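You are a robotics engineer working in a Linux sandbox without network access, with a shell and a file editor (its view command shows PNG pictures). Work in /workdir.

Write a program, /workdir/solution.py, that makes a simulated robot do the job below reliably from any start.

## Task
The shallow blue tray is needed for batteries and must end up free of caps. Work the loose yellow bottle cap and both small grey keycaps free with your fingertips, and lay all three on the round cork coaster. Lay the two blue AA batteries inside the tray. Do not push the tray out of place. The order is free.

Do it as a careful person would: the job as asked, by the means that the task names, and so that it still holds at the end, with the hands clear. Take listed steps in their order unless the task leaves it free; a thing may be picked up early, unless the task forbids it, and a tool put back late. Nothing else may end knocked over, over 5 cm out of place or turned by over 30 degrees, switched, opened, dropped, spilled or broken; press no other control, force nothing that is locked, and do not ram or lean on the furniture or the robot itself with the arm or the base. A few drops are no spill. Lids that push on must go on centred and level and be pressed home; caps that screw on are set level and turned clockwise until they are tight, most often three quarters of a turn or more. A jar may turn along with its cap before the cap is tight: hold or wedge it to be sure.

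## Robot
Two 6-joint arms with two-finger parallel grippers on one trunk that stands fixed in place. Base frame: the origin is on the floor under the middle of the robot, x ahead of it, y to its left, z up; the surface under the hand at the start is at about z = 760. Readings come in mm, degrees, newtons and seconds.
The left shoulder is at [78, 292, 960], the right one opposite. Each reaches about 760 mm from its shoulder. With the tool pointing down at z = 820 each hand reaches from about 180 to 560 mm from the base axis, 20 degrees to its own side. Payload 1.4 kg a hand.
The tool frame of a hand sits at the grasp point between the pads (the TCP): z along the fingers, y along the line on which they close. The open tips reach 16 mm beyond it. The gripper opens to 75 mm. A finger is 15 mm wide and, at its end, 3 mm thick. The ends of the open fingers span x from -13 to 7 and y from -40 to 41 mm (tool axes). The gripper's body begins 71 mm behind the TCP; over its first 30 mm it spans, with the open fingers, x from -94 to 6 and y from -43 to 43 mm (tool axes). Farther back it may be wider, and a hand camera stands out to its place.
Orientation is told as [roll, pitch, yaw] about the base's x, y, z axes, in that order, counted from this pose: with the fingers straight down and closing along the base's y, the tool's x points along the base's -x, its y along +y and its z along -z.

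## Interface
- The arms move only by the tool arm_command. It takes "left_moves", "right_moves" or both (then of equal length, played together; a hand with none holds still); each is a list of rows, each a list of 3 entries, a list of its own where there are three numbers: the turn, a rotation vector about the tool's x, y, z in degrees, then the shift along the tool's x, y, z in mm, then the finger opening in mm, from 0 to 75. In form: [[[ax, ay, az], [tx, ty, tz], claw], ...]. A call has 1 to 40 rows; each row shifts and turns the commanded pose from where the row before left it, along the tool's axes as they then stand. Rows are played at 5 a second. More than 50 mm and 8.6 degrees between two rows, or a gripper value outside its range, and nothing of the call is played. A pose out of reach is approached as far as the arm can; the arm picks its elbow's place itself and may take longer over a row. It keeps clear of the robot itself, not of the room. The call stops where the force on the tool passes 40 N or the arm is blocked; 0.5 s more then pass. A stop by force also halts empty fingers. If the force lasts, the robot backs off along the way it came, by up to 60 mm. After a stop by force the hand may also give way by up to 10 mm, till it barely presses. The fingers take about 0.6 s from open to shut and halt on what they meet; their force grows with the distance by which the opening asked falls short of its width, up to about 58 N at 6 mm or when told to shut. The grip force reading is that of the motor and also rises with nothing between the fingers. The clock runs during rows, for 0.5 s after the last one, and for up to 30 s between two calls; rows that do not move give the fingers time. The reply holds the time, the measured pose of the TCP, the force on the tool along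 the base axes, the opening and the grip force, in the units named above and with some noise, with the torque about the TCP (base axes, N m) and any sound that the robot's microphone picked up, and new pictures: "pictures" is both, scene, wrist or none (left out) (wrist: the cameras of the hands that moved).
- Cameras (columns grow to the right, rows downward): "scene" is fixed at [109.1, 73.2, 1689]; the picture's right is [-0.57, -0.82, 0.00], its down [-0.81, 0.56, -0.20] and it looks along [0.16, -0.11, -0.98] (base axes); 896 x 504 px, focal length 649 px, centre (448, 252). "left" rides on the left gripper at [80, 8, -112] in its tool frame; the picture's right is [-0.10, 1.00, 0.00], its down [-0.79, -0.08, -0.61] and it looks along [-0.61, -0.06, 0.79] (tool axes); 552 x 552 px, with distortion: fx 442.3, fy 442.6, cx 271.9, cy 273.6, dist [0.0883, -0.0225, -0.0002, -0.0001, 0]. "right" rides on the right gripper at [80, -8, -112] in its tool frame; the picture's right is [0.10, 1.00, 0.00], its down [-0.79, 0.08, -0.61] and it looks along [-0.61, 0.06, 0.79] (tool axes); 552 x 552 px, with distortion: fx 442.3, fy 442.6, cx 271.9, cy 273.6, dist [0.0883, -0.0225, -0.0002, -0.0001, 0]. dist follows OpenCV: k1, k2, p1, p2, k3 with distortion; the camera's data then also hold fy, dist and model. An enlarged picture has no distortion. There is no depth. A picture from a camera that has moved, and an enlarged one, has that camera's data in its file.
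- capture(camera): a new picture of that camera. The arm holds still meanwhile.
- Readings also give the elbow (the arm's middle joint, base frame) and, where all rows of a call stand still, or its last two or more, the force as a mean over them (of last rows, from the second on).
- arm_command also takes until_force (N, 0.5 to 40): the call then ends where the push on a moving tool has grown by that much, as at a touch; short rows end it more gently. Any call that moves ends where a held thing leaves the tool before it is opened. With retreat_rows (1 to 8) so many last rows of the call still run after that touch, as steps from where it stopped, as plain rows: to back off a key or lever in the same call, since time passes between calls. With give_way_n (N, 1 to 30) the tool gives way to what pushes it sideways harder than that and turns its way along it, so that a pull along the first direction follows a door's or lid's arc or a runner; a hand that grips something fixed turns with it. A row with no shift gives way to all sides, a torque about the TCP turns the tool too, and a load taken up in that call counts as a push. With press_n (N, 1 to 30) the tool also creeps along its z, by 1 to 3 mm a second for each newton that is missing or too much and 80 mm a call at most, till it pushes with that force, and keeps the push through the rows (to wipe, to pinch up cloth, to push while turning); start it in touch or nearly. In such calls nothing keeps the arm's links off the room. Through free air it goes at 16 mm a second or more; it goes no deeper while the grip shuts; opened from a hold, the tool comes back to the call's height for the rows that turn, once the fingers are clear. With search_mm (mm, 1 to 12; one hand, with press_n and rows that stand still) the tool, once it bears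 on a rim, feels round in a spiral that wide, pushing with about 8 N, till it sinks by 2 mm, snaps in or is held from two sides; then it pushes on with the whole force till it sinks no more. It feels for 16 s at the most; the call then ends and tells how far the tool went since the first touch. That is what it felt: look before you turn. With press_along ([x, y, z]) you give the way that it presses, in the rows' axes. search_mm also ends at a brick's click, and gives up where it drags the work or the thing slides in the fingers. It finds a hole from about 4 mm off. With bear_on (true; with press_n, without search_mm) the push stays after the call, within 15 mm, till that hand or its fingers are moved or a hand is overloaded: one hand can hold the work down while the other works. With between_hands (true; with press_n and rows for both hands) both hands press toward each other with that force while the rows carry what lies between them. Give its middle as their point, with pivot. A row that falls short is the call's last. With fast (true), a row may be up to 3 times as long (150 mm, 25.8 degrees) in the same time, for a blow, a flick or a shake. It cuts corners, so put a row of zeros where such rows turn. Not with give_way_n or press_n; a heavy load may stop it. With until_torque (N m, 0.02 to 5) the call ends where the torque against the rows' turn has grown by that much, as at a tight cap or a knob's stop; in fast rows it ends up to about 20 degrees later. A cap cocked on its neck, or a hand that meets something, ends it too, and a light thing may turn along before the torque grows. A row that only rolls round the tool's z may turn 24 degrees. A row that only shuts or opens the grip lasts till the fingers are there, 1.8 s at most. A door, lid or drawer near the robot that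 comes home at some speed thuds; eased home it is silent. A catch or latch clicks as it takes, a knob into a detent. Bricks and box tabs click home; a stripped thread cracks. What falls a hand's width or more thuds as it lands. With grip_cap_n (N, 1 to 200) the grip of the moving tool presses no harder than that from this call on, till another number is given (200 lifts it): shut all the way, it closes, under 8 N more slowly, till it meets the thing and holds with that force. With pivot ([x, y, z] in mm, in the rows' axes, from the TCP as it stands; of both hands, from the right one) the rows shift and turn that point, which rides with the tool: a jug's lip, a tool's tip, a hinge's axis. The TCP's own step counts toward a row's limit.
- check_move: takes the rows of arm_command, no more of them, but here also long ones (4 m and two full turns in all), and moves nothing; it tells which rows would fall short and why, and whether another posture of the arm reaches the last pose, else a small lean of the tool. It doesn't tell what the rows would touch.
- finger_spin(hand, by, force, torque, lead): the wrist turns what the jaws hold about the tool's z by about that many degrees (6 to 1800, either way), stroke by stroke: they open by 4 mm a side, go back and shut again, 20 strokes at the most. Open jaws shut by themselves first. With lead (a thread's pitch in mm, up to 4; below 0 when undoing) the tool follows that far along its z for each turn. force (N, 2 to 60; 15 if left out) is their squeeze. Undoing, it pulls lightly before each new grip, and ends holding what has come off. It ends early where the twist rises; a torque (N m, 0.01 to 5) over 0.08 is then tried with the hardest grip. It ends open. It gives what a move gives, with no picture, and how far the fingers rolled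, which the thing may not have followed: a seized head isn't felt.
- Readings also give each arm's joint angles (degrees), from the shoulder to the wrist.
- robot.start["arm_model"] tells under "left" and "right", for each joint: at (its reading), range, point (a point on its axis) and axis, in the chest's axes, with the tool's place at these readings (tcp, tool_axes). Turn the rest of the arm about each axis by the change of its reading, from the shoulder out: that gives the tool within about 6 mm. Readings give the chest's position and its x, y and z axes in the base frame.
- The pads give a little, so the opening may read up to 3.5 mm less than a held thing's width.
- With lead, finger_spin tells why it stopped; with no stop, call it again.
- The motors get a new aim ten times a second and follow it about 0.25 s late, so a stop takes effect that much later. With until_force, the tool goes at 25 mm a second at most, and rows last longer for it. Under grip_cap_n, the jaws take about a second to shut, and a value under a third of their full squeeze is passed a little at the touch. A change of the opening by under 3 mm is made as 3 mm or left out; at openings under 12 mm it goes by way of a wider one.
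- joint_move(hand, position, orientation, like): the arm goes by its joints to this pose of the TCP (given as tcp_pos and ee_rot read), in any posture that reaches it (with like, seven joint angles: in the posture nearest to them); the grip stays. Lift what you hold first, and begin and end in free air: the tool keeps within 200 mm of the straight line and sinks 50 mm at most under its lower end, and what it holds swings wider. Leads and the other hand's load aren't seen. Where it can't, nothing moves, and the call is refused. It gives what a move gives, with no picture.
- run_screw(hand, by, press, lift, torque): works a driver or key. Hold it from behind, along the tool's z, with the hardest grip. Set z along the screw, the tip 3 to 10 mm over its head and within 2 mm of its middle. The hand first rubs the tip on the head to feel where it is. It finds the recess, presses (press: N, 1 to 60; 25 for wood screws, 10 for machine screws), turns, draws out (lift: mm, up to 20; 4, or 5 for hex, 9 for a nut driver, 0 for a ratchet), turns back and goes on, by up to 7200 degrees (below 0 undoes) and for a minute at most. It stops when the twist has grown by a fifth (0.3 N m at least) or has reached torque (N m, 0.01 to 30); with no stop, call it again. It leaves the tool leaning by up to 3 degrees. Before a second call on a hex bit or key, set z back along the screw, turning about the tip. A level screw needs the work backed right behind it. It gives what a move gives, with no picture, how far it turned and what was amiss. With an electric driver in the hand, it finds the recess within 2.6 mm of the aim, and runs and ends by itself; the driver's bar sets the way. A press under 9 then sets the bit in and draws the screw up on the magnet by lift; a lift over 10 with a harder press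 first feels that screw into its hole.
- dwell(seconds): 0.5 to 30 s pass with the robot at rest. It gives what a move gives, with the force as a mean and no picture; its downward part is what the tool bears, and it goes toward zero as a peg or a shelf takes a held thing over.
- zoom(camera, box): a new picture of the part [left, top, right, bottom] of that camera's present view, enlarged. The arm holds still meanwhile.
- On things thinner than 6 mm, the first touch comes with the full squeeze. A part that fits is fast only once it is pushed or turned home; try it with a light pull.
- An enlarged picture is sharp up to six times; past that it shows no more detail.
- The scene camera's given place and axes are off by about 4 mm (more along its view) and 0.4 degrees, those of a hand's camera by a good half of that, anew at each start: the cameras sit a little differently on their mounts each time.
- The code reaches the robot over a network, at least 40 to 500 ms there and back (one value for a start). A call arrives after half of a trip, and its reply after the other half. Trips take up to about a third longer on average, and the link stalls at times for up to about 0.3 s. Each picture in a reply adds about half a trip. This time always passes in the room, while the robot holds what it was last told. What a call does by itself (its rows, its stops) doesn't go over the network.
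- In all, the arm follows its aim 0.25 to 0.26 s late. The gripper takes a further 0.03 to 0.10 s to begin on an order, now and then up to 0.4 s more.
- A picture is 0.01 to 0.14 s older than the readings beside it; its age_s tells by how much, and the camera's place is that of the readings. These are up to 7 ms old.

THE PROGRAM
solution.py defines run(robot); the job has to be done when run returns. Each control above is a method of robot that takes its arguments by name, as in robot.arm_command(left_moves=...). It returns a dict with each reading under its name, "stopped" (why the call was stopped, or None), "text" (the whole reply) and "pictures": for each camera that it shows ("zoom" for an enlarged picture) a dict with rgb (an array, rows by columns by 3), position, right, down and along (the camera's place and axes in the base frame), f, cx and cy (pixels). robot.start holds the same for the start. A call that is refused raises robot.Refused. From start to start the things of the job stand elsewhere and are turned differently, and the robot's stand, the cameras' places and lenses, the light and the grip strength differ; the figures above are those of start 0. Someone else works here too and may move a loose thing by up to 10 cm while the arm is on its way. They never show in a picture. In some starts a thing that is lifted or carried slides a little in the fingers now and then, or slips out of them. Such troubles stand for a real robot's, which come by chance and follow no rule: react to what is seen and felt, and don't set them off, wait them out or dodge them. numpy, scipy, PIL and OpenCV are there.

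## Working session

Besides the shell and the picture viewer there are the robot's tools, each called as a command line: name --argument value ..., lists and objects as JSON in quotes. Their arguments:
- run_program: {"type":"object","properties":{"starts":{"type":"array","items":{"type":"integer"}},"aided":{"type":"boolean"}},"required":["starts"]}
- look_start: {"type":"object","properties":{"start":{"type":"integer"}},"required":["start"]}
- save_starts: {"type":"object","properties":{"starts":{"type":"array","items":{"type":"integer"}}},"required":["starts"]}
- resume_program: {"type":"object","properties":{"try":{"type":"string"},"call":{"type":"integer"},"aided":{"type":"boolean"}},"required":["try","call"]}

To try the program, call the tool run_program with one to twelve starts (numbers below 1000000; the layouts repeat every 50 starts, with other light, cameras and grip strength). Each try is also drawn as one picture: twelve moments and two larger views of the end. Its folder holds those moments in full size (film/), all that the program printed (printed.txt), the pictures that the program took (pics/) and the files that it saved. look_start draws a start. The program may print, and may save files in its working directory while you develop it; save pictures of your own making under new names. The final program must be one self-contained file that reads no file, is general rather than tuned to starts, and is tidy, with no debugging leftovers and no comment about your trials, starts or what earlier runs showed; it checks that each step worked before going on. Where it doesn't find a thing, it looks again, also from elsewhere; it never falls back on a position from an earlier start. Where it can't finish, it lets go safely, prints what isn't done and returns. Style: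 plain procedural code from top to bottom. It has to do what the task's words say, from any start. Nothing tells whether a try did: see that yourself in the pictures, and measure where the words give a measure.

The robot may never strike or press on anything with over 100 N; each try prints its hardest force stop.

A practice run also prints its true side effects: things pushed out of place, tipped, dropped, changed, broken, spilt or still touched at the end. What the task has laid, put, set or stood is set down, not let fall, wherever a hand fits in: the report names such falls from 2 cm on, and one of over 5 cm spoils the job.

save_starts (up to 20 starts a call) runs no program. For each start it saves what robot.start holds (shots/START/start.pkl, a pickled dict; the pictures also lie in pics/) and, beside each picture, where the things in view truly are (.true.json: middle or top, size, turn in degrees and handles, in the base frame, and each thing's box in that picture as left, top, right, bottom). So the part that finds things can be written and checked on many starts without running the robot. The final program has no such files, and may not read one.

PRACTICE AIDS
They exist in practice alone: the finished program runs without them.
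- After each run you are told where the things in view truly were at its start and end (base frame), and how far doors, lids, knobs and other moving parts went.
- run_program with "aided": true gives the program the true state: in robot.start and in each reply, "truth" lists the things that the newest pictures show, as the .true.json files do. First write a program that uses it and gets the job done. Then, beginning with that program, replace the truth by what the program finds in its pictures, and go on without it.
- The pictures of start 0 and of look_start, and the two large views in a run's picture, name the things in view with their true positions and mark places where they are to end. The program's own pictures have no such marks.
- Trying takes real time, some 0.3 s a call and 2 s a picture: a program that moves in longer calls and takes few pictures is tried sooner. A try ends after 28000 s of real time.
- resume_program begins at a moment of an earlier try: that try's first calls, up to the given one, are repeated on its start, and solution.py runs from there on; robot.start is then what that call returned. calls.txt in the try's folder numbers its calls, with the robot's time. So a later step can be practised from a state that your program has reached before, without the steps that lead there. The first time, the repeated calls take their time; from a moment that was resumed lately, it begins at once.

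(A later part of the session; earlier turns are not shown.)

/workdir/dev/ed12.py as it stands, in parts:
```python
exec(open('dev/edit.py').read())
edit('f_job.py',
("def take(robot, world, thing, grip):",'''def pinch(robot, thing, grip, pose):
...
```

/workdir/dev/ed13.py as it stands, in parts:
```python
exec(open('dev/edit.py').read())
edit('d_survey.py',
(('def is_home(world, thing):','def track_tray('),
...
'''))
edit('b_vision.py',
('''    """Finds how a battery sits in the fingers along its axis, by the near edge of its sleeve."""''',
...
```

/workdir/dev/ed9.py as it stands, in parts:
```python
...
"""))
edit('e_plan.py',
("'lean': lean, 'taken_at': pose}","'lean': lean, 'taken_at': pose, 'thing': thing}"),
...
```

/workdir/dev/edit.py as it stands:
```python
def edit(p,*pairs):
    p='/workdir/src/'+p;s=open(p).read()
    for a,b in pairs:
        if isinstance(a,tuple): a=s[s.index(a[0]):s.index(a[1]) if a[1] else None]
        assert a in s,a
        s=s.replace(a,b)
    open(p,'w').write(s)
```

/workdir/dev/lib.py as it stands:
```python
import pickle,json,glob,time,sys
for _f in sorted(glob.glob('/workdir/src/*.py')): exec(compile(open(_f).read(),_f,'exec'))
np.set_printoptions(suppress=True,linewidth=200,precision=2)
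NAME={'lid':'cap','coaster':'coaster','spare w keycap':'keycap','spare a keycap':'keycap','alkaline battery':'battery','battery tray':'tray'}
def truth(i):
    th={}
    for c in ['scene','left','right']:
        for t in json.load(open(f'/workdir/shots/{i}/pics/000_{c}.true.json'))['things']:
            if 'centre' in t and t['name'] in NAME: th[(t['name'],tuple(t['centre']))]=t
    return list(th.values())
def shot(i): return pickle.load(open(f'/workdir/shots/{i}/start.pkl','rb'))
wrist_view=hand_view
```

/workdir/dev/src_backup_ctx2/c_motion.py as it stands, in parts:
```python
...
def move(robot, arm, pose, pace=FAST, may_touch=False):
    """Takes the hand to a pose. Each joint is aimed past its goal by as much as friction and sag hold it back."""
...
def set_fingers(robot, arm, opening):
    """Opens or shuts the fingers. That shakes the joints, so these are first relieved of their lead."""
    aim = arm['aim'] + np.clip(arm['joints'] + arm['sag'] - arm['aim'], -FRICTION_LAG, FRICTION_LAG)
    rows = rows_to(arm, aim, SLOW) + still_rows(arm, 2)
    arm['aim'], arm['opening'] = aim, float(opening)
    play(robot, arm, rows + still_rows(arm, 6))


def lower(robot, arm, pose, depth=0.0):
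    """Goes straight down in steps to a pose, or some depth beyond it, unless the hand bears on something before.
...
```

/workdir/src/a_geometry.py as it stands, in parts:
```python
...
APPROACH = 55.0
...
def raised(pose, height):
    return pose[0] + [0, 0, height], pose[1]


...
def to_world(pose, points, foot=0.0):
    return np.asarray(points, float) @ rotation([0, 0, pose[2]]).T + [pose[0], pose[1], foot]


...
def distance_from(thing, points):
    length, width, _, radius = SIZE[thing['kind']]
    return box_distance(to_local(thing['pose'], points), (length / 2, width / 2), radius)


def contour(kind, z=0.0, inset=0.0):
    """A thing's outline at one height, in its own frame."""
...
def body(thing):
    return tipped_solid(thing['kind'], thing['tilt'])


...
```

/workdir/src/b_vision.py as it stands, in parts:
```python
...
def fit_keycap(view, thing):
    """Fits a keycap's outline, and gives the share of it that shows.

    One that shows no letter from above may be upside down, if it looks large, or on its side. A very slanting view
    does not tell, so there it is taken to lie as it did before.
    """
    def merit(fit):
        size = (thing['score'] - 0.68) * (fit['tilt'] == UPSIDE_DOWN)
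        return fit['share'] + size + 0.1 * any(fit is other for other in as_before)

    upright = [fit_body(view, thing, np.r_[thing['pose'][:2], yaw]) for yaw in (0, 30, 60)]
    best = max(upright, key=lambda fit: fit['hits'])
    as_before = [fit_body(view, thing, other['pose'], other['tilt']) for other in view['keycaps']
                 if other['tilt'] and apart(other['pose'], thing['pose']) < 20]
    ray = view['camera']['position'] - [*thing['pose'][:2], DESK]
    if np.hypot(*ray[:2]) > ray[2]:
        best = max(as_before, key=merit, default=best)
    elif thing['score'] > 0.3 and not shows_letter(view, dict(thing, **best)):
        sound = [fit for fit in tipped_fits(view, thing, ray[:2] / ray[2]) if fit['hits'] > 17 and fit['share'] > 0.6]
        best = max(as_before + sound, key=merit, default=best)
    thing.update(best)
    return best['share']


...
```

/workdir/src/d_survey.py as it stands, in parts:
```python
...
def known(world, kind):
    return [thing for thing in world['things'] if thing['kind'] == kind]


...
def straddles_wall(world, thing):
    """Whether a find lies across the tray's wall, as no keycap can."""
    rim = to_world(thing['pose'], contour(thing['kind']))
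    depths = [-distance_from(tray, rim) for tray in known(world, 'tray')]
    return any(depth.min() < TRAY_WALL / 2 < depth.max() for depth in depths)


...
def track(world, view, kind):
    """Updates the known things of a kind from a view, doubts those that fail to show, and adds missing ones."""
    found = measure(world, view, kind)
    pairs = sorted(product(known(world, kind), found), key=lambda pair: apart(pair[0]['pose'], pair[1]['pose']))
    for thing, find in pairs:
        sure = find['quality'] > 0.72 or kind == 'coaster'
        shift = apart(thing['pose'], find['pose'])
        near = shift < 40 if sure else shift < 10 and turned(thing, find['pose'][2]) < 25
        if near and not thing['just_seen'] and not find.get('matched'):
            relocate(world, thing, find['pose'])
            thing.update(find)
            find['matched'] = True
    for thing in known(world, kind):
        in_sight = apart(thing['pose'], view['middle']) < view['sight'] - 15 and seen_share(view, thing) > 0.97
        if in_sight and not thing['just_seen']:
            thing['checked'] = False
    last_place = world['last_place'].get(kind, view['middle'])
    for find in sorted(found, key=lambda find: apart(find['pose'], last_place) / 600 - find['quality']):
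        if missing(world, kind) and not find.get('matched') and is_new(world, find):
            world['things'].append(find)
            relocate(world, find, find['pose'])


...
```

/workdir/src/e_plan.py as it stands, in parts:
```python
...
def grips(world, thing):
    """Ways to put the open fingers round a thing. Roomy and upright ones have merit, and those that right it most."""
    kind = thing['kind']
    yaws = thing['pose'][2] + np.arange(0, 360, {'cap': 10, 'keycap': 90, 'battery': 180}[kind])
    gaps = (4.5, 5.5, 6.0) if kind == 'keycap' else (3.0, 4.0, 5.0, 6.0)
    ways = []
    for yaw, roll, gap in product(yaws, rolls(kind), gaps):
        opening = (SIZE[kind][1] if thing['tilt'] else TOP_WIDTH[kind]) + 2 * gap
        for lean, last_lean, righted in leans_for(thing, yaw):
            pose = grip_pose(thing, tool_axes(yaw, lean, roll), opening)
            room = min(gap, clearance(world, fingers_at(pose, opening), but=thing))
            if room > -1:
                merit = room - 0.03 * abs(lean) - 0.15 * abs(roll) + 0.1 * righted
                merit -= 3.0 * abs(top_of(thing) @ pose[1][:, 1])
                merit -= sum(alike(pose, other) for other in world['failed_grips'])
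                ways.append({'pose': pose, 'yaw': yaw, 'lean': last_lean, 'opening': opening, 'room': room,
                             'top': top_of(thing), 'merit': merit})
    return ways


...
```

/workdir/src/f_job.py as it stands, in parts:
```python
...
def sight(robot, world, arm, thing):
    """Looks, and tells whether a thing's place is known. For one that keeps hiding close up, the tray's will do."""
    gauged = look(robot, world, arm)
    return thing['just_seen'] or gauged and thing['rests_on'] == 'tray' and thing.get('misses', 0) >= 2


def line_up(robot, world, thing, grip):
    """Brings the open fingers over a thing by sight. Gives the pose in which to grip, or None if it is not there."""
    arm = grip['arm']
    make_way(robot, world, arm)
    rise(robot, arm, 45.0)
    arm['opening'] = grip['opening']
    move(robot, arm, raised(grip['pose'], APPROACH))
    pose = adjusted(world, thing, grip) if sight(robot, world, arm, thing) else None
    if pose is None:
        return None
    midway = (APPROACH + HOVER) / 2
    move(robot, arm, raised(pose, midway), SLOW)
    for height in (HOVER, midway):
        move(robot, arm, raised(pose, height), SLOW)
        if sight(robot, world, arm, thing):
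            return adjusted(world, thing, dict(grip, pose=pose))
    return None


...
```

run_program --starts '[265,266,267,268,269]' --aided true

```text
start 265: the program ran to its end; ended at 1128 s after 624 calls; force stops 0; side effects: spare keycap w tipped; spare w keycap was let fall 3 cm into its place; picture: runs/034_start265/film.png
truly, at the start (base frame, mm): lid middle [400.0, -25.0, 770.0], turned 180.0 degrees; coaster middle [369.0, 148.0, 763.0], turned 173.0 degrees; spare w keycap middle [415.0, 28.0, 768.0], turned 180.0 degrees; spare a keycap middle [385.0, 28.0, 768.0], turned 180.0 degrees; alkaline battery middle [471.0, 4.0, 767.0], turned -78.0 degrees; battery tray top [400.0, 0.0, 763.0], turned 180.0 degrees; alkaline battery middle [403.0, -228.0, 767.0], turned 12.0 degrees; battery tray middle [400.0, 0.0, 767.0], turned 180.0 degrees; teal memory stick middle [514.0, -110.0, 764.0], turned -108.0 degrees; remote dim key middle [532.0, -238.0, 771.0], slid to -0.0 (shut 0.0, open 2.0); remote colour key middle [545.0, -207.0, 771.0], slid to -0.0 (shut 0.0, open 2.0); light strip remote middle [540.0, -205.0, 765.0], turned 180.0 degrees; orange memory stick middle [522.0, -73.0, 764.0], turned -76.0 degrees; remote power key middle [557.0, -176.0, 771.0], slid to -0.0 (shut 0.0, open 2.0); mobile phone middle [565.0, 37.0, 764.0], turned -156.0 degrees
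truly, at the end (base frame, mm): lid middle [358.0, 166.0, 772.0], turned -117.0 degrees; coaster middle [369.0, 148.0, 763.0], turned 173.0 degrees; spare w keycap middle [426.0, -3.0, 771.0], turned 111.0 degrees; spare a keycap middle [392.0, 147.0, 770.0], turned -25.0 degrees; alkaline battery middle [399.0, -20.0, 771.0], turned 180.0 degrees; battery tray top [401.0, 0.0, 763.0], turned 180.0 degrees; alkaline battery middle [403.0, 25.0, 771.0], turned 0.0 degrees; remote dim key middle [532.0, -238.0, 771.0], slid to -0.0 (shut 0.0, open 2.0); light strip remote middle [540.0, -205.0, 765.0], turned 180.0 degrees; remote colour key middle [545.0, -207.0, 771.0], slid to -0.0 (shut 0.0, open 2.0); battery tray middle [401.0, 0.0, 767.0], turned 180.0 degrees; remote power key middle [557.0, -176.0, 771.0], slid to -0.0 (shut 0.0, open 2.0); teal memory stick middle [514.0, -110.0, 764.0], turned -108.0 degrees; spare drive middle [559.0, -493.0, 763.0], turned 22.0 degrees; orange memory stick middle [522.0, -73.0, 764.0], turned -76.0 degrees
truly, parts that move: remote dim key slides from 0 (shut) to 2 (open) mm: -0 at the start, -0 to -0 on the way, -0 at the end; remote colour key slides from 0 (shut) to 2 (open) mm: -0 at the start, -0 to -0 on the way, -0 at the end; remote power key slides from 0 (shut) to 2 (open) mm: -0 at the start, -0 to -0 on the way, -0 at the end; spray bottle trigger turns from 0 (shut) to 20 (open) degrees: -0 at the start, -0 to -0 on the way, -0 at the end
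Not done: 1 keycap not laid properly on the coaster

start 266: the program ran to its end; ended at 347 s after 206 calls; force stops 0; side effects: spare a keycap was let fall 3 cm into its place; picture: runs/034_start266/film.png
truly, at the start (base frame, mm): lid middle [450.0, -25.0, 770.0], turned 180.0 degrees; coaster middle [399.0, 240.0, 763.0], turned -156.0 degrees; spare w keycap middle [465.0, 28.0, 768.0], turned 180.0 degrees; spare a keycap middle [435.0, 28.0, 768.0], turned 180.0 degrees; alkaline battery middle [374.0, -100.0, 767.0], turned 114.0 degrees; battery tray top [450.0, 0.0, 763.0], turned 180.0 degrees; alkaline battery middle [318.0, -117.0, 767.0], turned -53.0 degrees; battery tray middle [450.0, 0.0, 767.0], turned 180.0 degrees; teal memory stick middle [564.0, -110.0, 764.0], turned -108.0 degrees; orange memory stick middle [572.0, -73.0, 764.0], turned -76.0 degrees; light strip remote middle [590.0, -205.0, 765.0], turned 180.0 degrees; remote dim key middle [582.0, -238.0, 771.0], slid to -0.0 (shut 0.0, open 2.0); remote colour key middle [595.0, -207.0, 771.0], slid to -0.0 (shut 0.0, open 2.0); remote power key middle [607.0, -177.0, 771.0], slid to -0.0 (shut 0.0, open 2.0); mobile phone middle [615.0, 37.0, 764.0], turned -156.0 degrees; wireless charging pad middle [722.0, -150.0, 764.0], turned 180.0 degrees
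truly, at the end (base frame, mm): lid middle [383.0, 263.0, 772.0], turned -91.0 degrees; coaster middle [396.0, 240.0, 763.0], turned -156.0 degrees; spare w keycap middle [387.0, 217.0, 770.0], turned 171.0 degrees; spare a keycap middle [430.0, 39.0, 768.0], turned -179.0 degrees; alkaline battery middle [449.0, -21.0, 771.0], turned 180.0 degrees; battery tray top [450.0, 0.0, 763.0], turned 180.0 degrees; alkaline battery middle [446.0, 27.0, 771.0], turned 30.0 degrees; remote dim key middle [582.0, -238.0, 771.0], slid to -0.0 (shut 0.0, open 2.0); light strip remote middle [590.0, -205.0, 765.0], turned 180.0 degrees; remote colour key middle [595.0, -207.0, 771.0], slid to -0.0 (shut 0.0, open 2.0); battery tray middle [450.0, 0.0, 767.0], turned 180.0 degrees; teal memory stick middle [564.0, -110.0, 764.0], turned -108.0 degrees
truly, parts that move: remote dim key slides from 0 (shut) to 2 (open) mm: -0 at the start, -0 to -0 on the way, -0 at the end; remote colour key slides from 0 (shut) to 2 (open) mm: -0 at the start, -0 to -0 on the way, -0 at the end; remote power key slides from 0 (shut) to 2 (open) mm: -0 at the start, -0 to -0 on the way, -0 at the end
Not done: 1 keycap not laid properly on the coaster

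start 267: the program ran to its end; ended at 413 s after 329 calls; force stops 0; side effects: none; picture: runs/034_start267/film.png
truly, at the start (base frame, mm): lid middle [400.0, -25.0, 770.0], turned 180.0 degrees; coaster middle [293.0, 90.0, 763.0], turned -89.0 degrees; spare w keycap middle [415.0, 28.0, 768.0], turned 180.0 degrees; spare a keycap middle [385.0, 28.0, 768.0], turned 180.0 degrees; alkaline battery middle [308.0, -46.0, 767.0], turned 96.0 degrees; battery tray top [400.0, 0.0, 763.0], turned 180.0 degrees; alkaline battery middle [337.0, -211.0, 767.0], turned -173.0 degrees; battery tray middle [400.0, 0.0, 767.0], turned 180.0 degrees; teal memory stick middle [514.0, -110.0, 764.0], turned -108.0 degrees; remote dim key middle [532.0, -238.0, 771.0], slid to -0.0 (shut 0.0, open 2.0); remote colour key middle [545.0, -207.0, 771.0], slid to -0.0 (shut 0.0, open 2.0); light strip remote middle [540.0, -205.0, 765.0], turned 180.0 degrees; remote power key middle [557.0, -176.0, 771.0], slid to -0.0 (shut 0.0, open 2.0); orange memory stick middle [522.0, -73.0, 764.0], turned -76.0 degrees; mobile phone middle [565.0, 37.0, 764.0], turned -156.0 degrees; wireless charging pad middle [672.0, -150.0, 764.0], turned 180.0 degrees
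truly, at the end (base frame, mm): lid middle [281.0, 111.0, 772.0], turned -133.0 degrees; coaster middle [293.0, 90.0, 763.0], turned -89.0 degrees; spare w keycap middle [282.0, 71.0, 770.0], turned -136.0 degrees; spare a keycap middle [319.0, 89.0, 770.0], turned -133.0 degrees; alkaline battery middle [404.0, 23.0, 771.0], turned -1.0 degrees; battery tray top [401.0, 0.0, 763.0], turned 179.0 degrees; alkaline battery middle [399.0, -20.0, 771.0], turned 180.0 degrees; remote dim key middle [532.0, -238.0, 771.0], slid to -0.0 (shut 0.0, open 2.0); light strip remote middle [540.0, -205.0, 765.0], turned 180.0 degrees; remote colour key middle [545.0, -207.0, 771.0], slid to -0.0 (shut 0.0, open 2.0); battery tray middle [401.0, 0.0, 767.0], turned 179.0 degrees; teal memory stick middle [514.0, -110.0, 764.0], turned -108.0 degrees; remote power key middle [557.0, -176.0, 771.0], slid to -0.0 (shut 0.0, open 2.0); orange memory stick middle [522.0, -73.0, 764.0], turned -76.0 degrees; spare drive middle [559.0, -493.0, 763.0], turned 22.0 degrees
truly, parts that move: remote dim key slides from 0 (shut) to 2 (open) mm: -0 at the start, -0 to -0 on the way, -0 at the end; remote colour key slides from 0 (shut) to 2 (open) mm: -0 at the start, -0 to -0 on the way, -0 at the end; remote power key slides from 0 (shut) to 2 (open) mm: -0 at the start, -0 to -0 on the way, -0 at the end
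Done.

start 268: the program ran to its end; ended at 533 s after 281 calls; force stops 0; side effects: spare keycap w tipped; picture: runs/034_start268/film.png
truly, at the start (base frame, mm): lid middle [400.0, -75.0, 770.0], turned 180.0 degrees; coaster middle [311.0, 106.0, 763.0], turned 152.0 degrees; spare w keycap middle [415.0, -22.0, 768.0], turned 180.0 degrees; spare a keycap middle [385.0, -22.0, 768.0], turned 180.0 degrees; alkaline battery middle [401.0, -302.0, 767.0], turned 101.0 degrees; battery tray top [400.0, -50.0, 763.0], turned 180.0 degrees; alkaline battery middle [230.0, -234.0, 767.0], turned -50.0 degrees; battery tray middle [400.0, -50.0, 767.0], turned 180.0 degrees; mobile phone middle [565.0, -13.0, 764.0], turned -156.0 degrees; orange memory stick middle [522.0, -123.0, 764.0], turned -76.0 degrees; teal memory stick middle [514.0, -160.0, 764.0], turned -108.0 degrees; remote dim key middle [532.0, -288.0, 771.0], slid to -0.0 (shut 0.0, open 2.0); remote colour key middle [545.0, -257.0, 771.0], slid to -0.0 (shut 0.0, open 2.0); light strip remote middle [540.0, -255.0, 765.0], turned 180.0 degrees; remote power key middle [557.0, -226.0, 771.0], slid to -0.0 (shut 0.0, open 2.0); sponge middle [700.0, -45.0, 776.0]
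truly, at the end (base frame, mm): lid middle [299.0, 126.0, 772.0], turned -117.0 degrees; coaster middle [312.0, 106.0, 763.0], turned 152.0 degrees; spare w keycap middle [332.0, 104.0, 773.0], turned 54.0 degrees; spare a keycap middle [300.0, 81.0, 770.0], turned -125.0 degrees; alkaline battery middle [399.0, -26.0, 771.0], turned 180.0 degrees; battery tray top [400.0, -50.0, 763.0], turned 180.0 degrees; alkaline battery middle [400.0, -73.0, 771.0], turned 0.0 degrees; remote dim key middle [532.0, -288.0, 771.0], slid to -0.0 (shut 0.0, open 2.0); battery tray middle [400.0, -50.0, 767.0], turned 180.0 degrees; light strip remote middle [540.0, -255.0, 765.0], turned 180.0 degrees; remote colour key middle [545.0, -257.0, 771.0], slid to -0.0 (shut 0.0, open 2.0); teal memory stick middle [514.0, -160.0, 764.0], turned -108.0 degrees; remote power key middle [557.0, -226.0, 771.0], slid to -0.0 (shut 0.0, open 2.0); orange memory stick middle [522.0, -123.0, 764.0], turned -76.0 degrees
truly, parts that move: remote dim key slides from 0 (shut) to 2 (open) mm: -0 at the start, -0 to -0 on the way, -0 at the end; remote colour key slides from 0 (shut) to 2 (open) mm: -0 at the start, -0 to -0 on the way, -0 at the end; remote power key slides from 0 (shut) to 2 (open) mm: -0 at the start, -0 to -0 on the way, -0 at the end
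Done.

start 269: the program ran to its end; ended at 355 s after 219 calls; force stops 0; side effects: none; picture: runs/034_start269/film.png
truly, at the start (base frame, mm): lid middle [400.0, -25.0, 770.0], turned 180.0 degrees; coaster middle [405.0, 225.0, 763.0], turned -84.0 degrees; spare w keycap middle [415.0, 28.0, 768.0], turned 180.0 degrees; spare a keycap middle [385.0, 28.0, 768.0], turned 180.0 degrees; alkaline battery middle [279.0, -128.0, 767.0], turned -142.0 degrees; battery tray top [400.0, 0.0, 763.0], turned 180.0 degrees; alkaline battery middle [420.0, -183.0, 767.0], turned 88.0 degrees; battery tray middle [400.0, 0.0, 767.0], turned 180.0 degrees; teal memory stick middle [514.0, -110.0, 764.0], turned -108.0 degrees; orange memory stick middle [522.0, -73.0, 764.0], turned -76.0 degrees; remote dim key middle [532.0, -238.0, 771.0], slid to -0.0 (shut 0.0, open 2.0); light strip remote middle [540.0, -205.0, 765.0], turned 180.0 degrees; remote colour key middle [545.0, -207.0, 771.0], slid to -0.0 (shut 0.0, open 2.0); mobile phone middle [565.0, 37.0, 764.0], turned -156.0 degrees; remote power key middle [557.0, -176.0, 771.0], slid to -0.0 (shut 0.0, open 2.0); sponge middle [700.0, 5.0, 776.0]
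truly, at the end (base frame, mm): lid middle [416.0, 245.0, 772.0], turned 108.0 degrees; coaster middle [405.0, 225.0, 763.0], turned -84.0 degrees; spare w keycap middle [415.0, 205.0, 770.0], turned -13.0 degrees; spare a keycap middle [394.0, 206.0, 770.0], turned 168.0 degrees; alkaline battery middle [403.0, -26.0, 771.0], turned 179.0 degrees; battery tray top [403.0, -3.0, 763.0], turned 180.0 degrees; alkaline battery middle [403.0, 14.0, 771.0], turned -1.0 degrees; remote dim key middle [532.0, -238.0, 771.0], slid to -0.0 (shut 0.0, open 2.0); light strip remote middle [540.0, -205.0, 765.0], turned 180.0 degrees; remote colour key middle [545.0, -207.0, 771.0], slid to -0.0 (shut 0.0, open 2.0); battery tray middle [403.0, -3.0, 767.0], turned 180.0 degrees; teal memory stick middle [514.0, -110.0, 764.0], turned -108.0 degrees; remote power key middle [557.0, -176.0, 771.0], slid to -0.0 (shut 0.0, open 2.0); orange memory stick middle [522.0, -73.0, 764.0], turned -76.0 degrees
truly, parts that move: remote dim key slides from 0 (shut) to 2 (open) mm: -0 at the start, -0 to -0 on the way, -0 at the end; remote colour key slides from 0 (shut) to 2 (open) mm: -0 at the start, -0 to -0 on the way, -0 at the end; remote power key slides from 0 (shut) to 2 (open) mm: -0 at the start, -0 to -0 on the way, -0 at the end
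Done.
```

```bash
cd /workdir && export OMP_NUM_THREADS=1 OPENBLAS_NUM_THREADS=1; python dev/sm.py '034*' | sed 's/STOP@\([0-9]*\)([^)]*)[^)]*)/S\1/g' | cut -c1-1200
```

```text
034:265 V184 | capl5 g31.1/11.5 r31.1/15.1 i i | keyl5 g15.4/7.9 S16 LAYX@20 | keyl40 g8.0/8.6 STOP@23(DROP keycap) LAYX@23 Lkey | keyl5 X@48 i Lkey | keyl5 g16.4/5.7 r15.7/11.2 i Lkey | batr19 g13.6/0.2 r13.6/7.0 Lkey | batr5 g13.6/-1.4 r13.6/8.9 Lkey i i Lkey 
    w k: @0[415,28,768,0] @21[402,23,771,106] @24[426,-3,771,106] 
    a k: @0[385,28,768,0] @17[423,-12,771,106] @24[400,22,768,0] @78[392,147,770,0]
034:266 V37 | capl19 g30.9/8.5 r30.9/12.5 i | keyl5 g14.3/9.5 r25.2/10.7 g15.1/8.4 S14 LAYX@18 Lkey | keyl5 g16.6/-1.1 STOP@22(DROP keycap) LAYX@22 | keyl5 g16.6/-1.1 r16.6/9.6 i | batr12 g13.5/-0.8 r13.5/8.1 i | batr12 g13.8/-0.7 r13.8/8.4 i i ster@26[-3, 0, 0] 
    lid: @0[450,-25,770,0] @12[386,262,772,0] @26[383,263,772,0] 
    w k: @0[465,28,768,0] @19[483,210,764,0] @23[462,228,764,0] @27[387,217,770,0]
034:267 V42 | capl5 g31.1/9.1 r31.1/12.3 i | keyl5 g14.8/8.7 r22.3/10.8 g15.1/7.4 S14 LAYX@25 | keyl5 g15.1/7.6 STOP@28(DROP keycap) LAYX@28 | keyl5 g14.8/8.5 r25.0/9.1 g14.9/7.9 r14.9/10.8 i | batr33 g13.3/1.0 r13.3/8.0 i | batr5 g13.7/-1.6 r13.7/7.9 i i 
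    a k: @0[385,28,768,0] @15[407,5,768,0] @26[403,10,768,0] @29[391,-11,768,0] @33[319,89,770,0]
034:268 V53 | capl19 g30.9/9.2 r30.9/12.1 i | keyl5 g15.8/7.4 S15 LAYX@19 | keyl-28R g17.0/0.4 STOP@22(DROP keycap) LAYX@22 i | keyl40R g17.2/0.8 r17.2/11.5 i i | keyl-28R g17.0/1.6 r17.0/10.1 i | batr5 g13.7/-3.5 r13.7/8.3 i i | batr5 g13.7/-2.5 r13.7/7.4 i | keyl40R X@46 i | keyl-28R X@49 | keyl40R X@50 | keyl40R X@52 i 
    w k: @0[415,-22,768,0] @20[389,35,764,180] @28[332,104,773,106] 
    a k: @0[385,-22,768,0] @16[367,54,764,180] @23[353,54,767,106] @34[300,81,770,0]
034:269 V41 | capl5 g31.0/9.4 r31.0/12.3 i | keyl12 g16.0/6.8 r15.8/9.8 i | keyl19 g14.8/8.8 r23.8/8.6 g16.5/6.0 S19 LAYX@23 | keyl40 g8.4/4.4 STOP@27(DROP keycap) LAYX@27 | keyl19 g15.2/8.3 r14.4/10.8 i | batr5 g13.9/-0.5 r13.7/5.9 i | batr5 g13.7/-0.8 r13.9/8.4 i i tray@28[3, -3, 0] 
    w k: @0[415,28,768,0] @20[419,-11,768,0] @24[416,-9,768,180] @28[414,-8,768,0] @32[415,205,770,0]
```

```bash
cd /workdir && awk '/> take keycap/{c++} c>=1' runs/034_start266/dev.txt | grep -v " move " | cut -c1-170 | head -34; echo; awk '/> take keycap/{c++} c>=5' runs/034_start268/dev.txt | grep -v " move " | sed 's/bat\[[^ ]* //g' | cut -c1-170
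```

```text
> take keycap left yaw -0 lean 5 open 25.0 merit 5.8
 V13 l G tra[461,2,0]* key[447,30,-1]* key[477,29,0] coa[407,246,0] bat[378,-106,-68] bat[321,-121,-55] cap[394,268,0]
 V14 l G tra[461,1,0]* key[447,29,89]* key[476,28,0]? coa[407,245,0] bat[378,-107,-68] bat[321,-122,-55] cap[394,267,0]
  fingers 0.0 -> 14.3 14.7 shift [1.1 0.3 1.8] tips 9.5
  fingers 25.0 -> 24.7 0.0 shift [ 0.7 -0.   1.2] tips 10.7
  fingers 0.0 -> 15.1 11.6 shift [1.2 0.2 1.3] tips 8.4
< take True
   !! DROP keycap
> lay
< lay False
> let_go
< let_go None
> inspect keycap
 V15 l G tra[462,2,0]* key[477,29,0]* coa[408,246,0] bat[378,-106,-68] bat[321,-121,-55] cap[394,267,0]
< inspect None
 V16 l G tra[462,2,0]* key[477,30,2]* coa[408,246,0] bat[386,-98,-67]* bat[322,-120,-55] cap[395,268,0] key[442,41,2]*
> take keycap left yaw 2 lean 19 open 25.0 merit 5.2
 V17 l G tra[463,2,0]* key[478,30,-1]* coa[408,246,0] bat[388,-99,-66] bat[323,-121,-54] cap[395,268,0] key[443,41,2]
 V18 l G tra[463,3,0]* key[479,31,-1]* coa[408,247,0] bat[388,-99,-66] bat[324,-121,-54] cap[395,268,0] key[443,42,0]*
  fingers 0.0 -> 13.8 14.4 shift [ 2.7 -0.6  2.6] tips 10.5
  fingers 25.0 -> 25.0 0.0 shift [ 2.1 -0.8  2. ] tips 12.5
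  fingers 0.0 -> 14.8 9.9 shift [ 0.1  0.7 -0.3] tips 8.8
< take True
   !! DROP keycap
> lay
< lay False
> let_go
< let_go None
 V19 l G tra[464,4,0]* coa[409,248,0] bat[388,-97,-67] bat[324,-119,-54] cap[396,270,0] key[444,43,1]*
> leads keycap
< leads [[484.0, 200.0], [428.0, 39.0], [565.0, 78.0], [380.0, -104.0]]
 V20 l - tra[464,4,0] coa[409,248,0] bat[388,-97,-67] bat[324,-119,-54] cap[396,270,0] key[444,43,1] key[495,214,40]*
> take keycap left yaw 40 lean 5 open 25.0 merit 5.8
 V21 l - tra[464,4,0] coa[409,248,0] bat[388,-97,-67] bat[324,-119,-54] cap[396,270,0] key[444,43,1] key[495,215,41]*

> take keycap left yaw -74 lean -28R open 30.0 merit 11.6
 V31 l G tra[420,-47,0]* coa[331,108,0] cap[319,129,0] key[374,54,109]T105* key[350,104,53]T105
 V32 l G tra[419,-47,0]* coa[330,108,0] cap[318,129,0] key[374,54,109]T105* key[350,104,53]T105?
  fingers 0.0 -> 17.0 11.8 shift [ 1.6 -0.8  1.1] tips 1.6
< take True
> lay
 V33 l - tra[419,-47,0] coa[328,110,0]* cap[315,131,0]* key[346,105,52]T105*
  fingers 25.0 -> 25.0 0.2 shift [ 1.2 -1.2  0.4] tips 10.1
< lay True
> inspect keycap
 V34 l - tra[419,-47,0] coa[329,112,0]* cap[317,133,0]* key[348,107,52]T105? key[318,87,-36]*
< inspect None
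> take battery right yaw -79 lean 5 open 26.4 merit 5.8
 V35 r - tra[419,-47,0] coa[329,112,0] cap[317,133,0] key[348,107,52]T105? key[318,87,-36]
 V36 r - tra[419,-47,0] coa[329,112,0] cap[317,133,0] key[348,107,52]T105? key[318,87,-36]
  fingers 0.0 -> 13.7 12.7 shift [-0.8 -0.4  0.4] tips -3.5
< take True
> lay
 V37 r G tra[410,-45,-1]* coa[322,115,0] cap[310,136,0] key[340,110,52]T105? key[311,90,-36]
 V38 r G tra[411,-45,-1]* coa[322,115,0] cap[310,135,0] key[341,109,51]T105? key[311,90,-36]
  fingers 21.4 -> 21.6 0.0 shift [-0.7  1.  -0.1] tips 8.3
< lay True
> inspect keycap
 V39 l - tra[411,-45,-1] coa[328,112,0]* cap[316,132,0]* key[347,107,52]T105* key[317,87,55]* bat[412,-23,-1]?
< inspect None
> inspect battery
 V40 l G tra[416,-46,-1]* coa[334,111,0] cap[321,131,0] key[352,106,52]T105 key[323,86,55] bat[416,-23,-1]*
< inspect None
> take battery right yaw -50 lean 5 open 26.4 merit 5.8
 V41 r - tra[416,-46,-1] coa[334,111,0] cap[321,131,0] key[352,106,52]T105 key[323,86,55] bat[416,-23,-1]
 V42 r - tra[416,-46,-1] coa[334,111,0] cap[321,131,0] key[352,106,52]T105 key[323,86,55] bat[416,-23,-1]
  fingers 0.0 -> 13.7 10.4 shift [-1.4 -0.7 -0.2] tips -2.5
< take True
> lay
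 V43 r G tra[412,-45,-1]* coa[329,112,0] cap[317,132,0] key[348,107,52]T105 key[318,87,55] bat[412,-22,-1]*
 V44 r G tra[412,-45,-1]* coa[329,112,0] cap[317,133,0] key[348,107,52]T105 key[318,87,55] bat[412,-22,-1]*
  fingers 21.4 -> 21.6 0.1 shift [-0.5  1.   0.4] tips 7.4
< lay True
> inspect battery
 V45 r G tra[412,-46,-1]* coa[329,111,0] cap[317,131,0] key[348,105,52]T105 key[318,86,55] bat[411,-68,-2]*
< inspect None
> take keycap left yaw 52 lean 40R open 29.0 merit 11.5
 V46 l - tra[412,-46,-1] coa[325,112,0]* cap[313,132,0]* key[344,106,52]T105 key[314,87,55]* bat[411,-68,-2]
< take False
> let_go
< let_go None
> inspect keycap
 V47 l - tra[412,-46,-1] coa[327,112,0]* cap[315,133,0]* key[346,107,52]T105* key[316,87,55]* bat[411,-68,-2]
< inspect None
> take keycap left yaw -128 lean -28R open 29.0 merit 11.1
 V48 l - tra[412,-46,-1] coa[329,115,0]* cap[316,134,0]* key[347,109,58]T105* key[317,90,55]* bat[411,-68,-2]
 V49 l - tra[412,-46,-1] coa[329,116,0]* cap[316,133,0]* key[348,110,63]T105* key[318,90,55]* bat[411,-68,-2]
< take False
> let_go
< let_go None
> take keycap left yaw 63 lean 40R open 27.0 merit 10.5
 V50 l - tra[412,-46,-1] coa[327,113,0]* cap[315,133,0]* key[345,108,52]T105* key[316,88,55]* bat[411,-68,-2]
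< take False
> let_go
< let_go None
> take keycap left yaw 52 lean 40R open 27.0 merit 10.0
 V51 l - tra[412,-46,-1] coa[325,112,0]* cap[313,132,0]* key[343,107,53]T105* key[314,87,55]* bat[411,-68,-2]
 V52 l - tra[412,-46,-1] coa[326,111,0]* cap[314,131,0]* key[348,111,53]* key[314,87,55]* bat[411,-68,-2]
< take False
> let_go
< let_go None
> inspect tray
 V53 l G tra[416,-47,-1]* coa[330,111,0] cap[318,131,0] key[352,111,53] key[318,86,55] bat[416,-69,-2]*
< inspect None
> let_go
< let_go None
> let_go
< let_go None
```

```bash
cd /workdir && export OMP_NUM_THREADS=1 OPENBLAS_NUM_THREADS=1; python dev/show.py 034_start268:{44,45,46,49,52,53} 034_start265:{22,25} 034_start266:18
```

```text
034_start268:44 bat[412, -22, -1] q0.74 s0.84 a0.98 v1.00
034_start268:45 bat[412, -23, -1] q0.82 s0.86 a0.98 v1.00; bat[411, -68, -2] q0.81 s0.80 a0.95 v1.00; key[505, -152, 162]T105 q0.60 s0.37 a0.98 v1.00
034_start268:46 coa[325, 112, 0] q0.93 s0.88 a0.83 v0.88; cap[313, 132, 0] q0.73 s0.97 a0.90 v1.00; key[314, 87, 55] q0.83 s0.57 a1.00 v1.00
034_start268:49 coa[329, 116, 0] q0.47 s0.77 a0.88 v0.98; cap[316, 133, 0] q0.56 s0.74 a1.00 v1.00; key[348, 110, 63]T105 q0.74 s0.79 a0.71 v1.00; key[318, 90, 55] q0.64 s0.37 a0.74 v1.00
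034_start268:52 coa[326, 111, 0] q0.82 s0.89 a0.82 v0.86; cap[314, 131, 0] q0.70 s0.94 a0.75 v1.00; key[314, 87, 55] q0.73 s0.60 a1.00 v1.00; key[348, 111, 53] q0.55 s0.56 a0.66 v0.93
034_start268:53 bat[416, -69, -2] q0.97 s0.92 a0.95 v1.00; bat[416, -23, -2] q0.83 s0.71 a0.95 v1.00
034_start265:22 bat[459, 10, -72] q0.66 s0.69 a0.89 v1.00; key[408, -10, 73]T105 q0.63 s0.58 a0.97 v1.00
034_start265:25 
034_start266:18 key[443, 42, 0] q0.80 s0.72 a0.84 v1.00; key[479, 31, -1] q0.80 s0.71 a1.00 v1.00
```

View /workdir/dev/v.png

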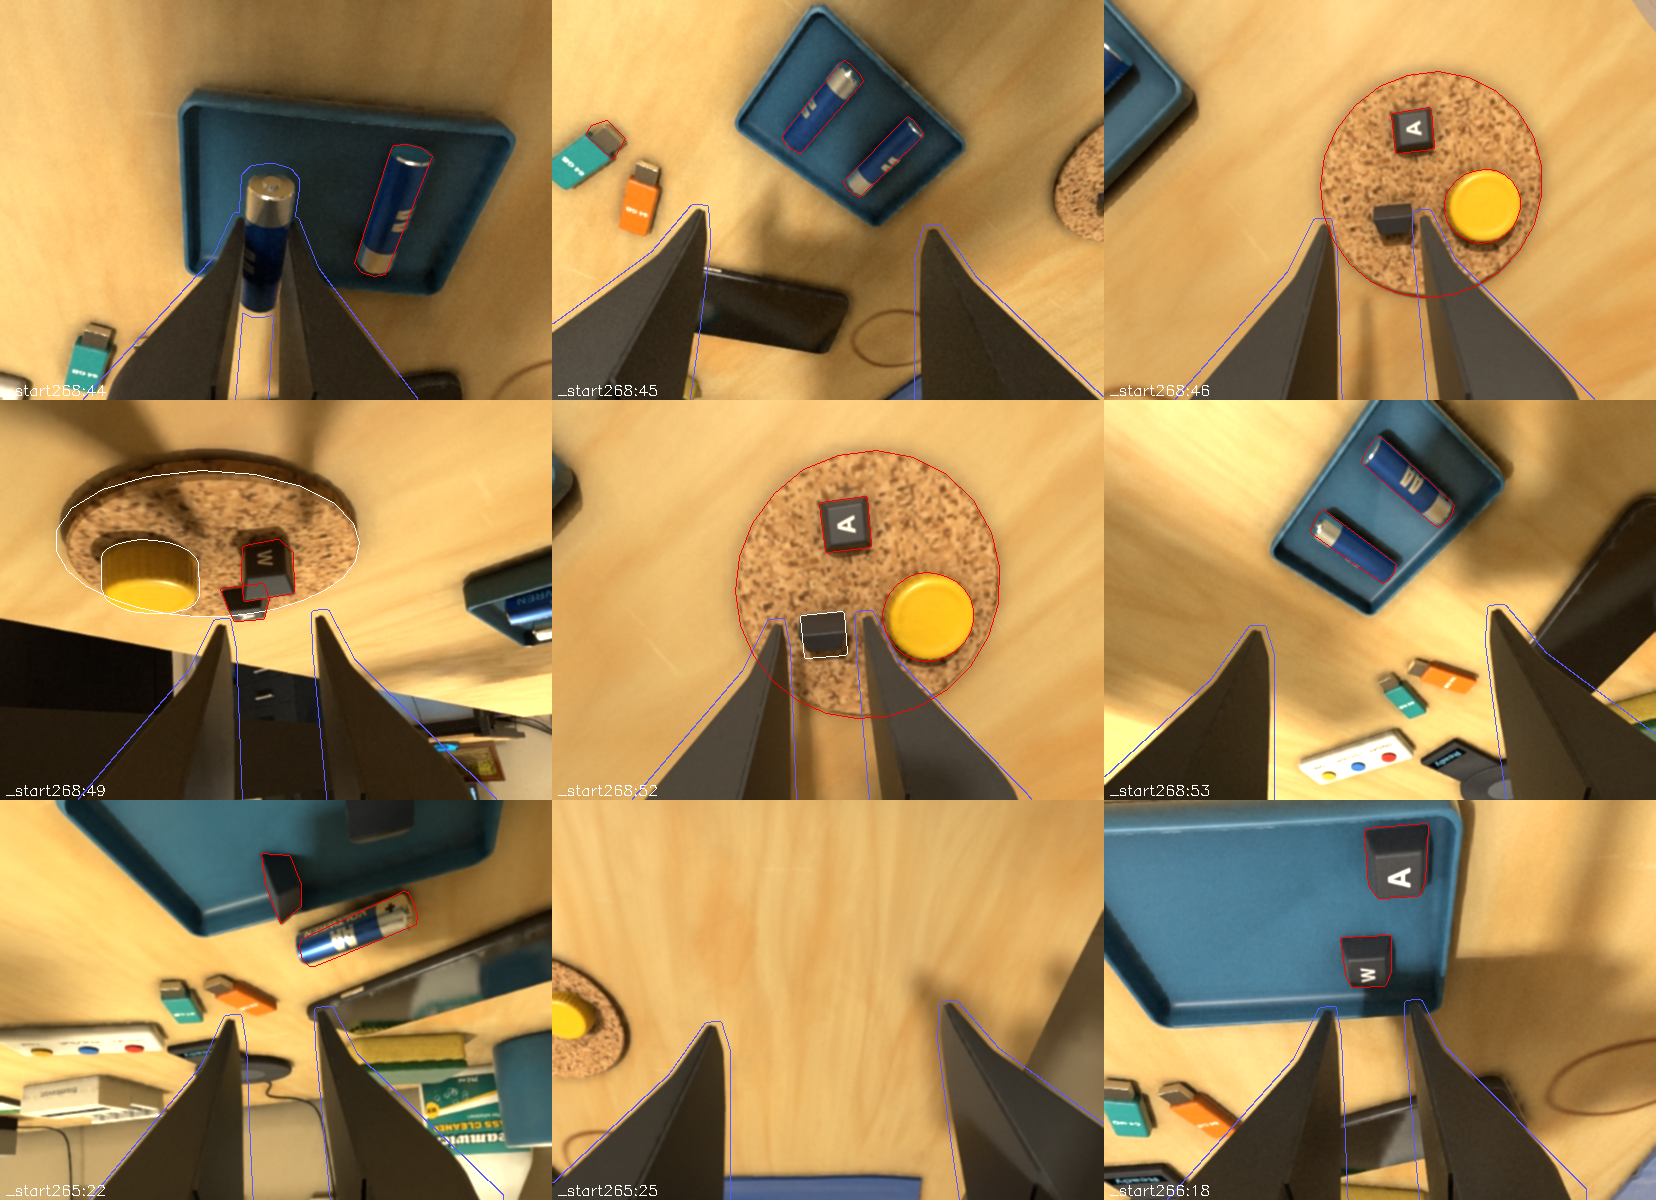

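```bash
cd /workdir && export OMP_NUM_THREADS=1 OPENBLAS_NUM_THREADS=1; python - <<'E'
exec(open('dev/edit.py').read())
edit('b_vision.py',
('''        best = max(as_before + sound, key=merit, default=best)
''','''        best = max(as_before + sound, key=merit, default=best)
    else:
        best = max(as_before + [best], key=merit)
'''))
edit('d_survey.py',
('''    """Whether a find lies across the tray's wall, as no keycap can."""
    rim = to_world(thing['pose'], contour(thing['kind']))
    depths = [-distance_from(tray, rim) for tray in known(world, 'tray')]
''','''    """Whether a find's foot lies across the tray's wall, as that of no keycap can."""
    foot = to_world(thing['pose'], body(thing)[body(thing)[:, 2] < 5])
    depths = [-distance_from(tray, foot) for tray in known(world, 'tray')]
'''))
edit('e_plan.py',
('(4.5, 5.5, 6.0) if kind','(2.5, 3.5, 4.5, 5.5, 6.0) if kind'))
edit('f_job.py',
('''    """Brings the open fingers over a thing by sight. Gives the pose in which to grip, or None if it is not there."""
''','''    """Brings the open fingers over a thing by sight. Gives the pose in which to grip, or None if it is not there.

    A tipped keycap is tall and may be seen from straight above, so there the fingers stay wider, out of the view.
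    """
'''),
('''    arm['opening'] = grip['opening']
    move(robot, arm, raised(grip['pose'], APPROACH))
''','''    arm['opening'] = grip['opening'] + 25 * bool(thing['tilt'])
    move(robot, arm, raised(grip['pose'], APPROACH))
'''),
('''    thing['checked'] = False
    if lower(''','''    thing['checked'] = False
    if arm['opening'] != grip['opening']:
        set_fingers(robot, arm, grip['opening'])
    if lower('''))
E
awk 'length>120{print FILENAME": "$0}' src/*.py; python dev/show.py 034_start265:{24,27,28,29,47,48} 034_start268:52; grep -v " move " runs/034_start265/dev.txt | sed 's/bat\[[^ ]* //g' | awk '/V20 /{c=1} c' | head -30 | cut -c1-150
```

```text
034_start265:24 bat[468, 10, -78] q0.97 s0.89 a1.00 v1.00; key[398, 29, 32] q0.91 s0.81 a1.00 v1.00; key[427, 4, 202]T105 q0.82 s0.55 a0.98 v1.00
034_start265:27 key[604, -166, 89] q0.53 s0.49 a0.78 v1.00; key[604, -135, -1] q0.51 s0.46 a0.74 v1.00
034_start265:28 bat[457, 11, -80] q0.84 s0.79 a1.00 v1.00; key[388, 30, 30] q0.84 s0.62 a1.00 v1.00; key[416, 5, 197]T105 q0.66 s0.47 a0.97 v1.00
034_start265:29 coa[358, 153, 0] q0.94 s0.90 a0.79 v0.95; bat[459, 7, -80] q0.84 s0.78 a1.00 v1.00; cap[348, 171, 0] q0.94 s0.92 a0.98 v1.00; key[388, 26, 27] q0.83 s0.62 a1.00 v1.00; key[461, 3, 3] q0.46 s0.28 a0.81 v1.00
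034_start265:47 key[662, -452, 153]T105 q0.61 s0.47 a0.61 v1.00; key[651, -496, 72] q0.50 s0.62 a0.33 v0.90
034_start265:48 bat[459, 7, -81] q0.96 s0.85 a0.86 v1.00
034_start268:52 coa[326, 111, 0] q0.82 s0.89 a0.82 v0.86; cap[314, 131, 0] q0.70 s0.94 a0.75 v1.00; key[343, 106, 52]T105 q0.87 s0.56 a0.66 v0.93; key[314, 87, 55] q0.73 s0.60 a1.00 v1.00
 V20 l G tra[387,8,-1]* key[403,35,-3]* coa[353,160,0] cap[341,179,0] key[409,-7,65]T105*
  fingers 0.0 -> 15.7 12.9 shift [0.3 0.3 0.5] tips 7.4
< take True
   !! DROP keycap
> lay
< lay False
> let_go
< let_go None
 V21 l G tra[389,8,-2]* coa[355,160,0] cap[344,179,0] key[411,-9,73]T105* key[388,31,-10]T105*
> take keycap left yaw -17 lean 40 open 27.0 merit -2.9
 V22 l G tra[387,6,-1]* coa[351,157,1] cap[339,176,1] key[408,-10,73]T105* key[385,29,-9]T105
 V23 l G tra[387,6,-1]* coa[351,157,1] cap[339,176,1] key[409,-11,79]T105* key[386,29,-8]T105*
  fingers 0.0 -> 8.0 34.1 shift [0.5 0.5 1.1] tips 8.6
< take True
   !! DROP keycap
> lay
< lay False
> let_go
< let_go None
> leads keycap
< leads [[396.0, 21.0], [425.0, -4.0], [246.0, 344.0], [596.0, -138.0], [596.0, -164.0]]
 V24 r G tra[398,6,0]* coa[361,157,1] cap[349,175,1] key[398,29,32]*
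 V25 l - tra[398,6,0] coa[361,157,1] cap[349,175,1] key[398,29,32]
 V26 r - tra[398,6,0] coa[361,157,1] cap[349,175,1] key[398,29,32]
 V27 r - tra[398,6,0] coa[361,157,1] cap[349,175,1] key[398,29,32]
 V28 l G tra[387,8,-1]* coa[352,160,0] cap[341,179,0] key[388,30,30]*
 V29 l G tra[387,4,-1]* coa[358,153,0]* cap[348,171,0]* key[388,26,27]*
 V30 r G tra[400,4,0]* coa[369,153,1] cap[358,170,1] key[400,27,33]*
 V31 l - tra[400,4,0] coa[369,153,1] cap[358,170,1] key[400,27,33]
 V32 r G tra[401,6,-1]* coa[370,155,1] cap[359,173,1] key[400,29,35]*
```

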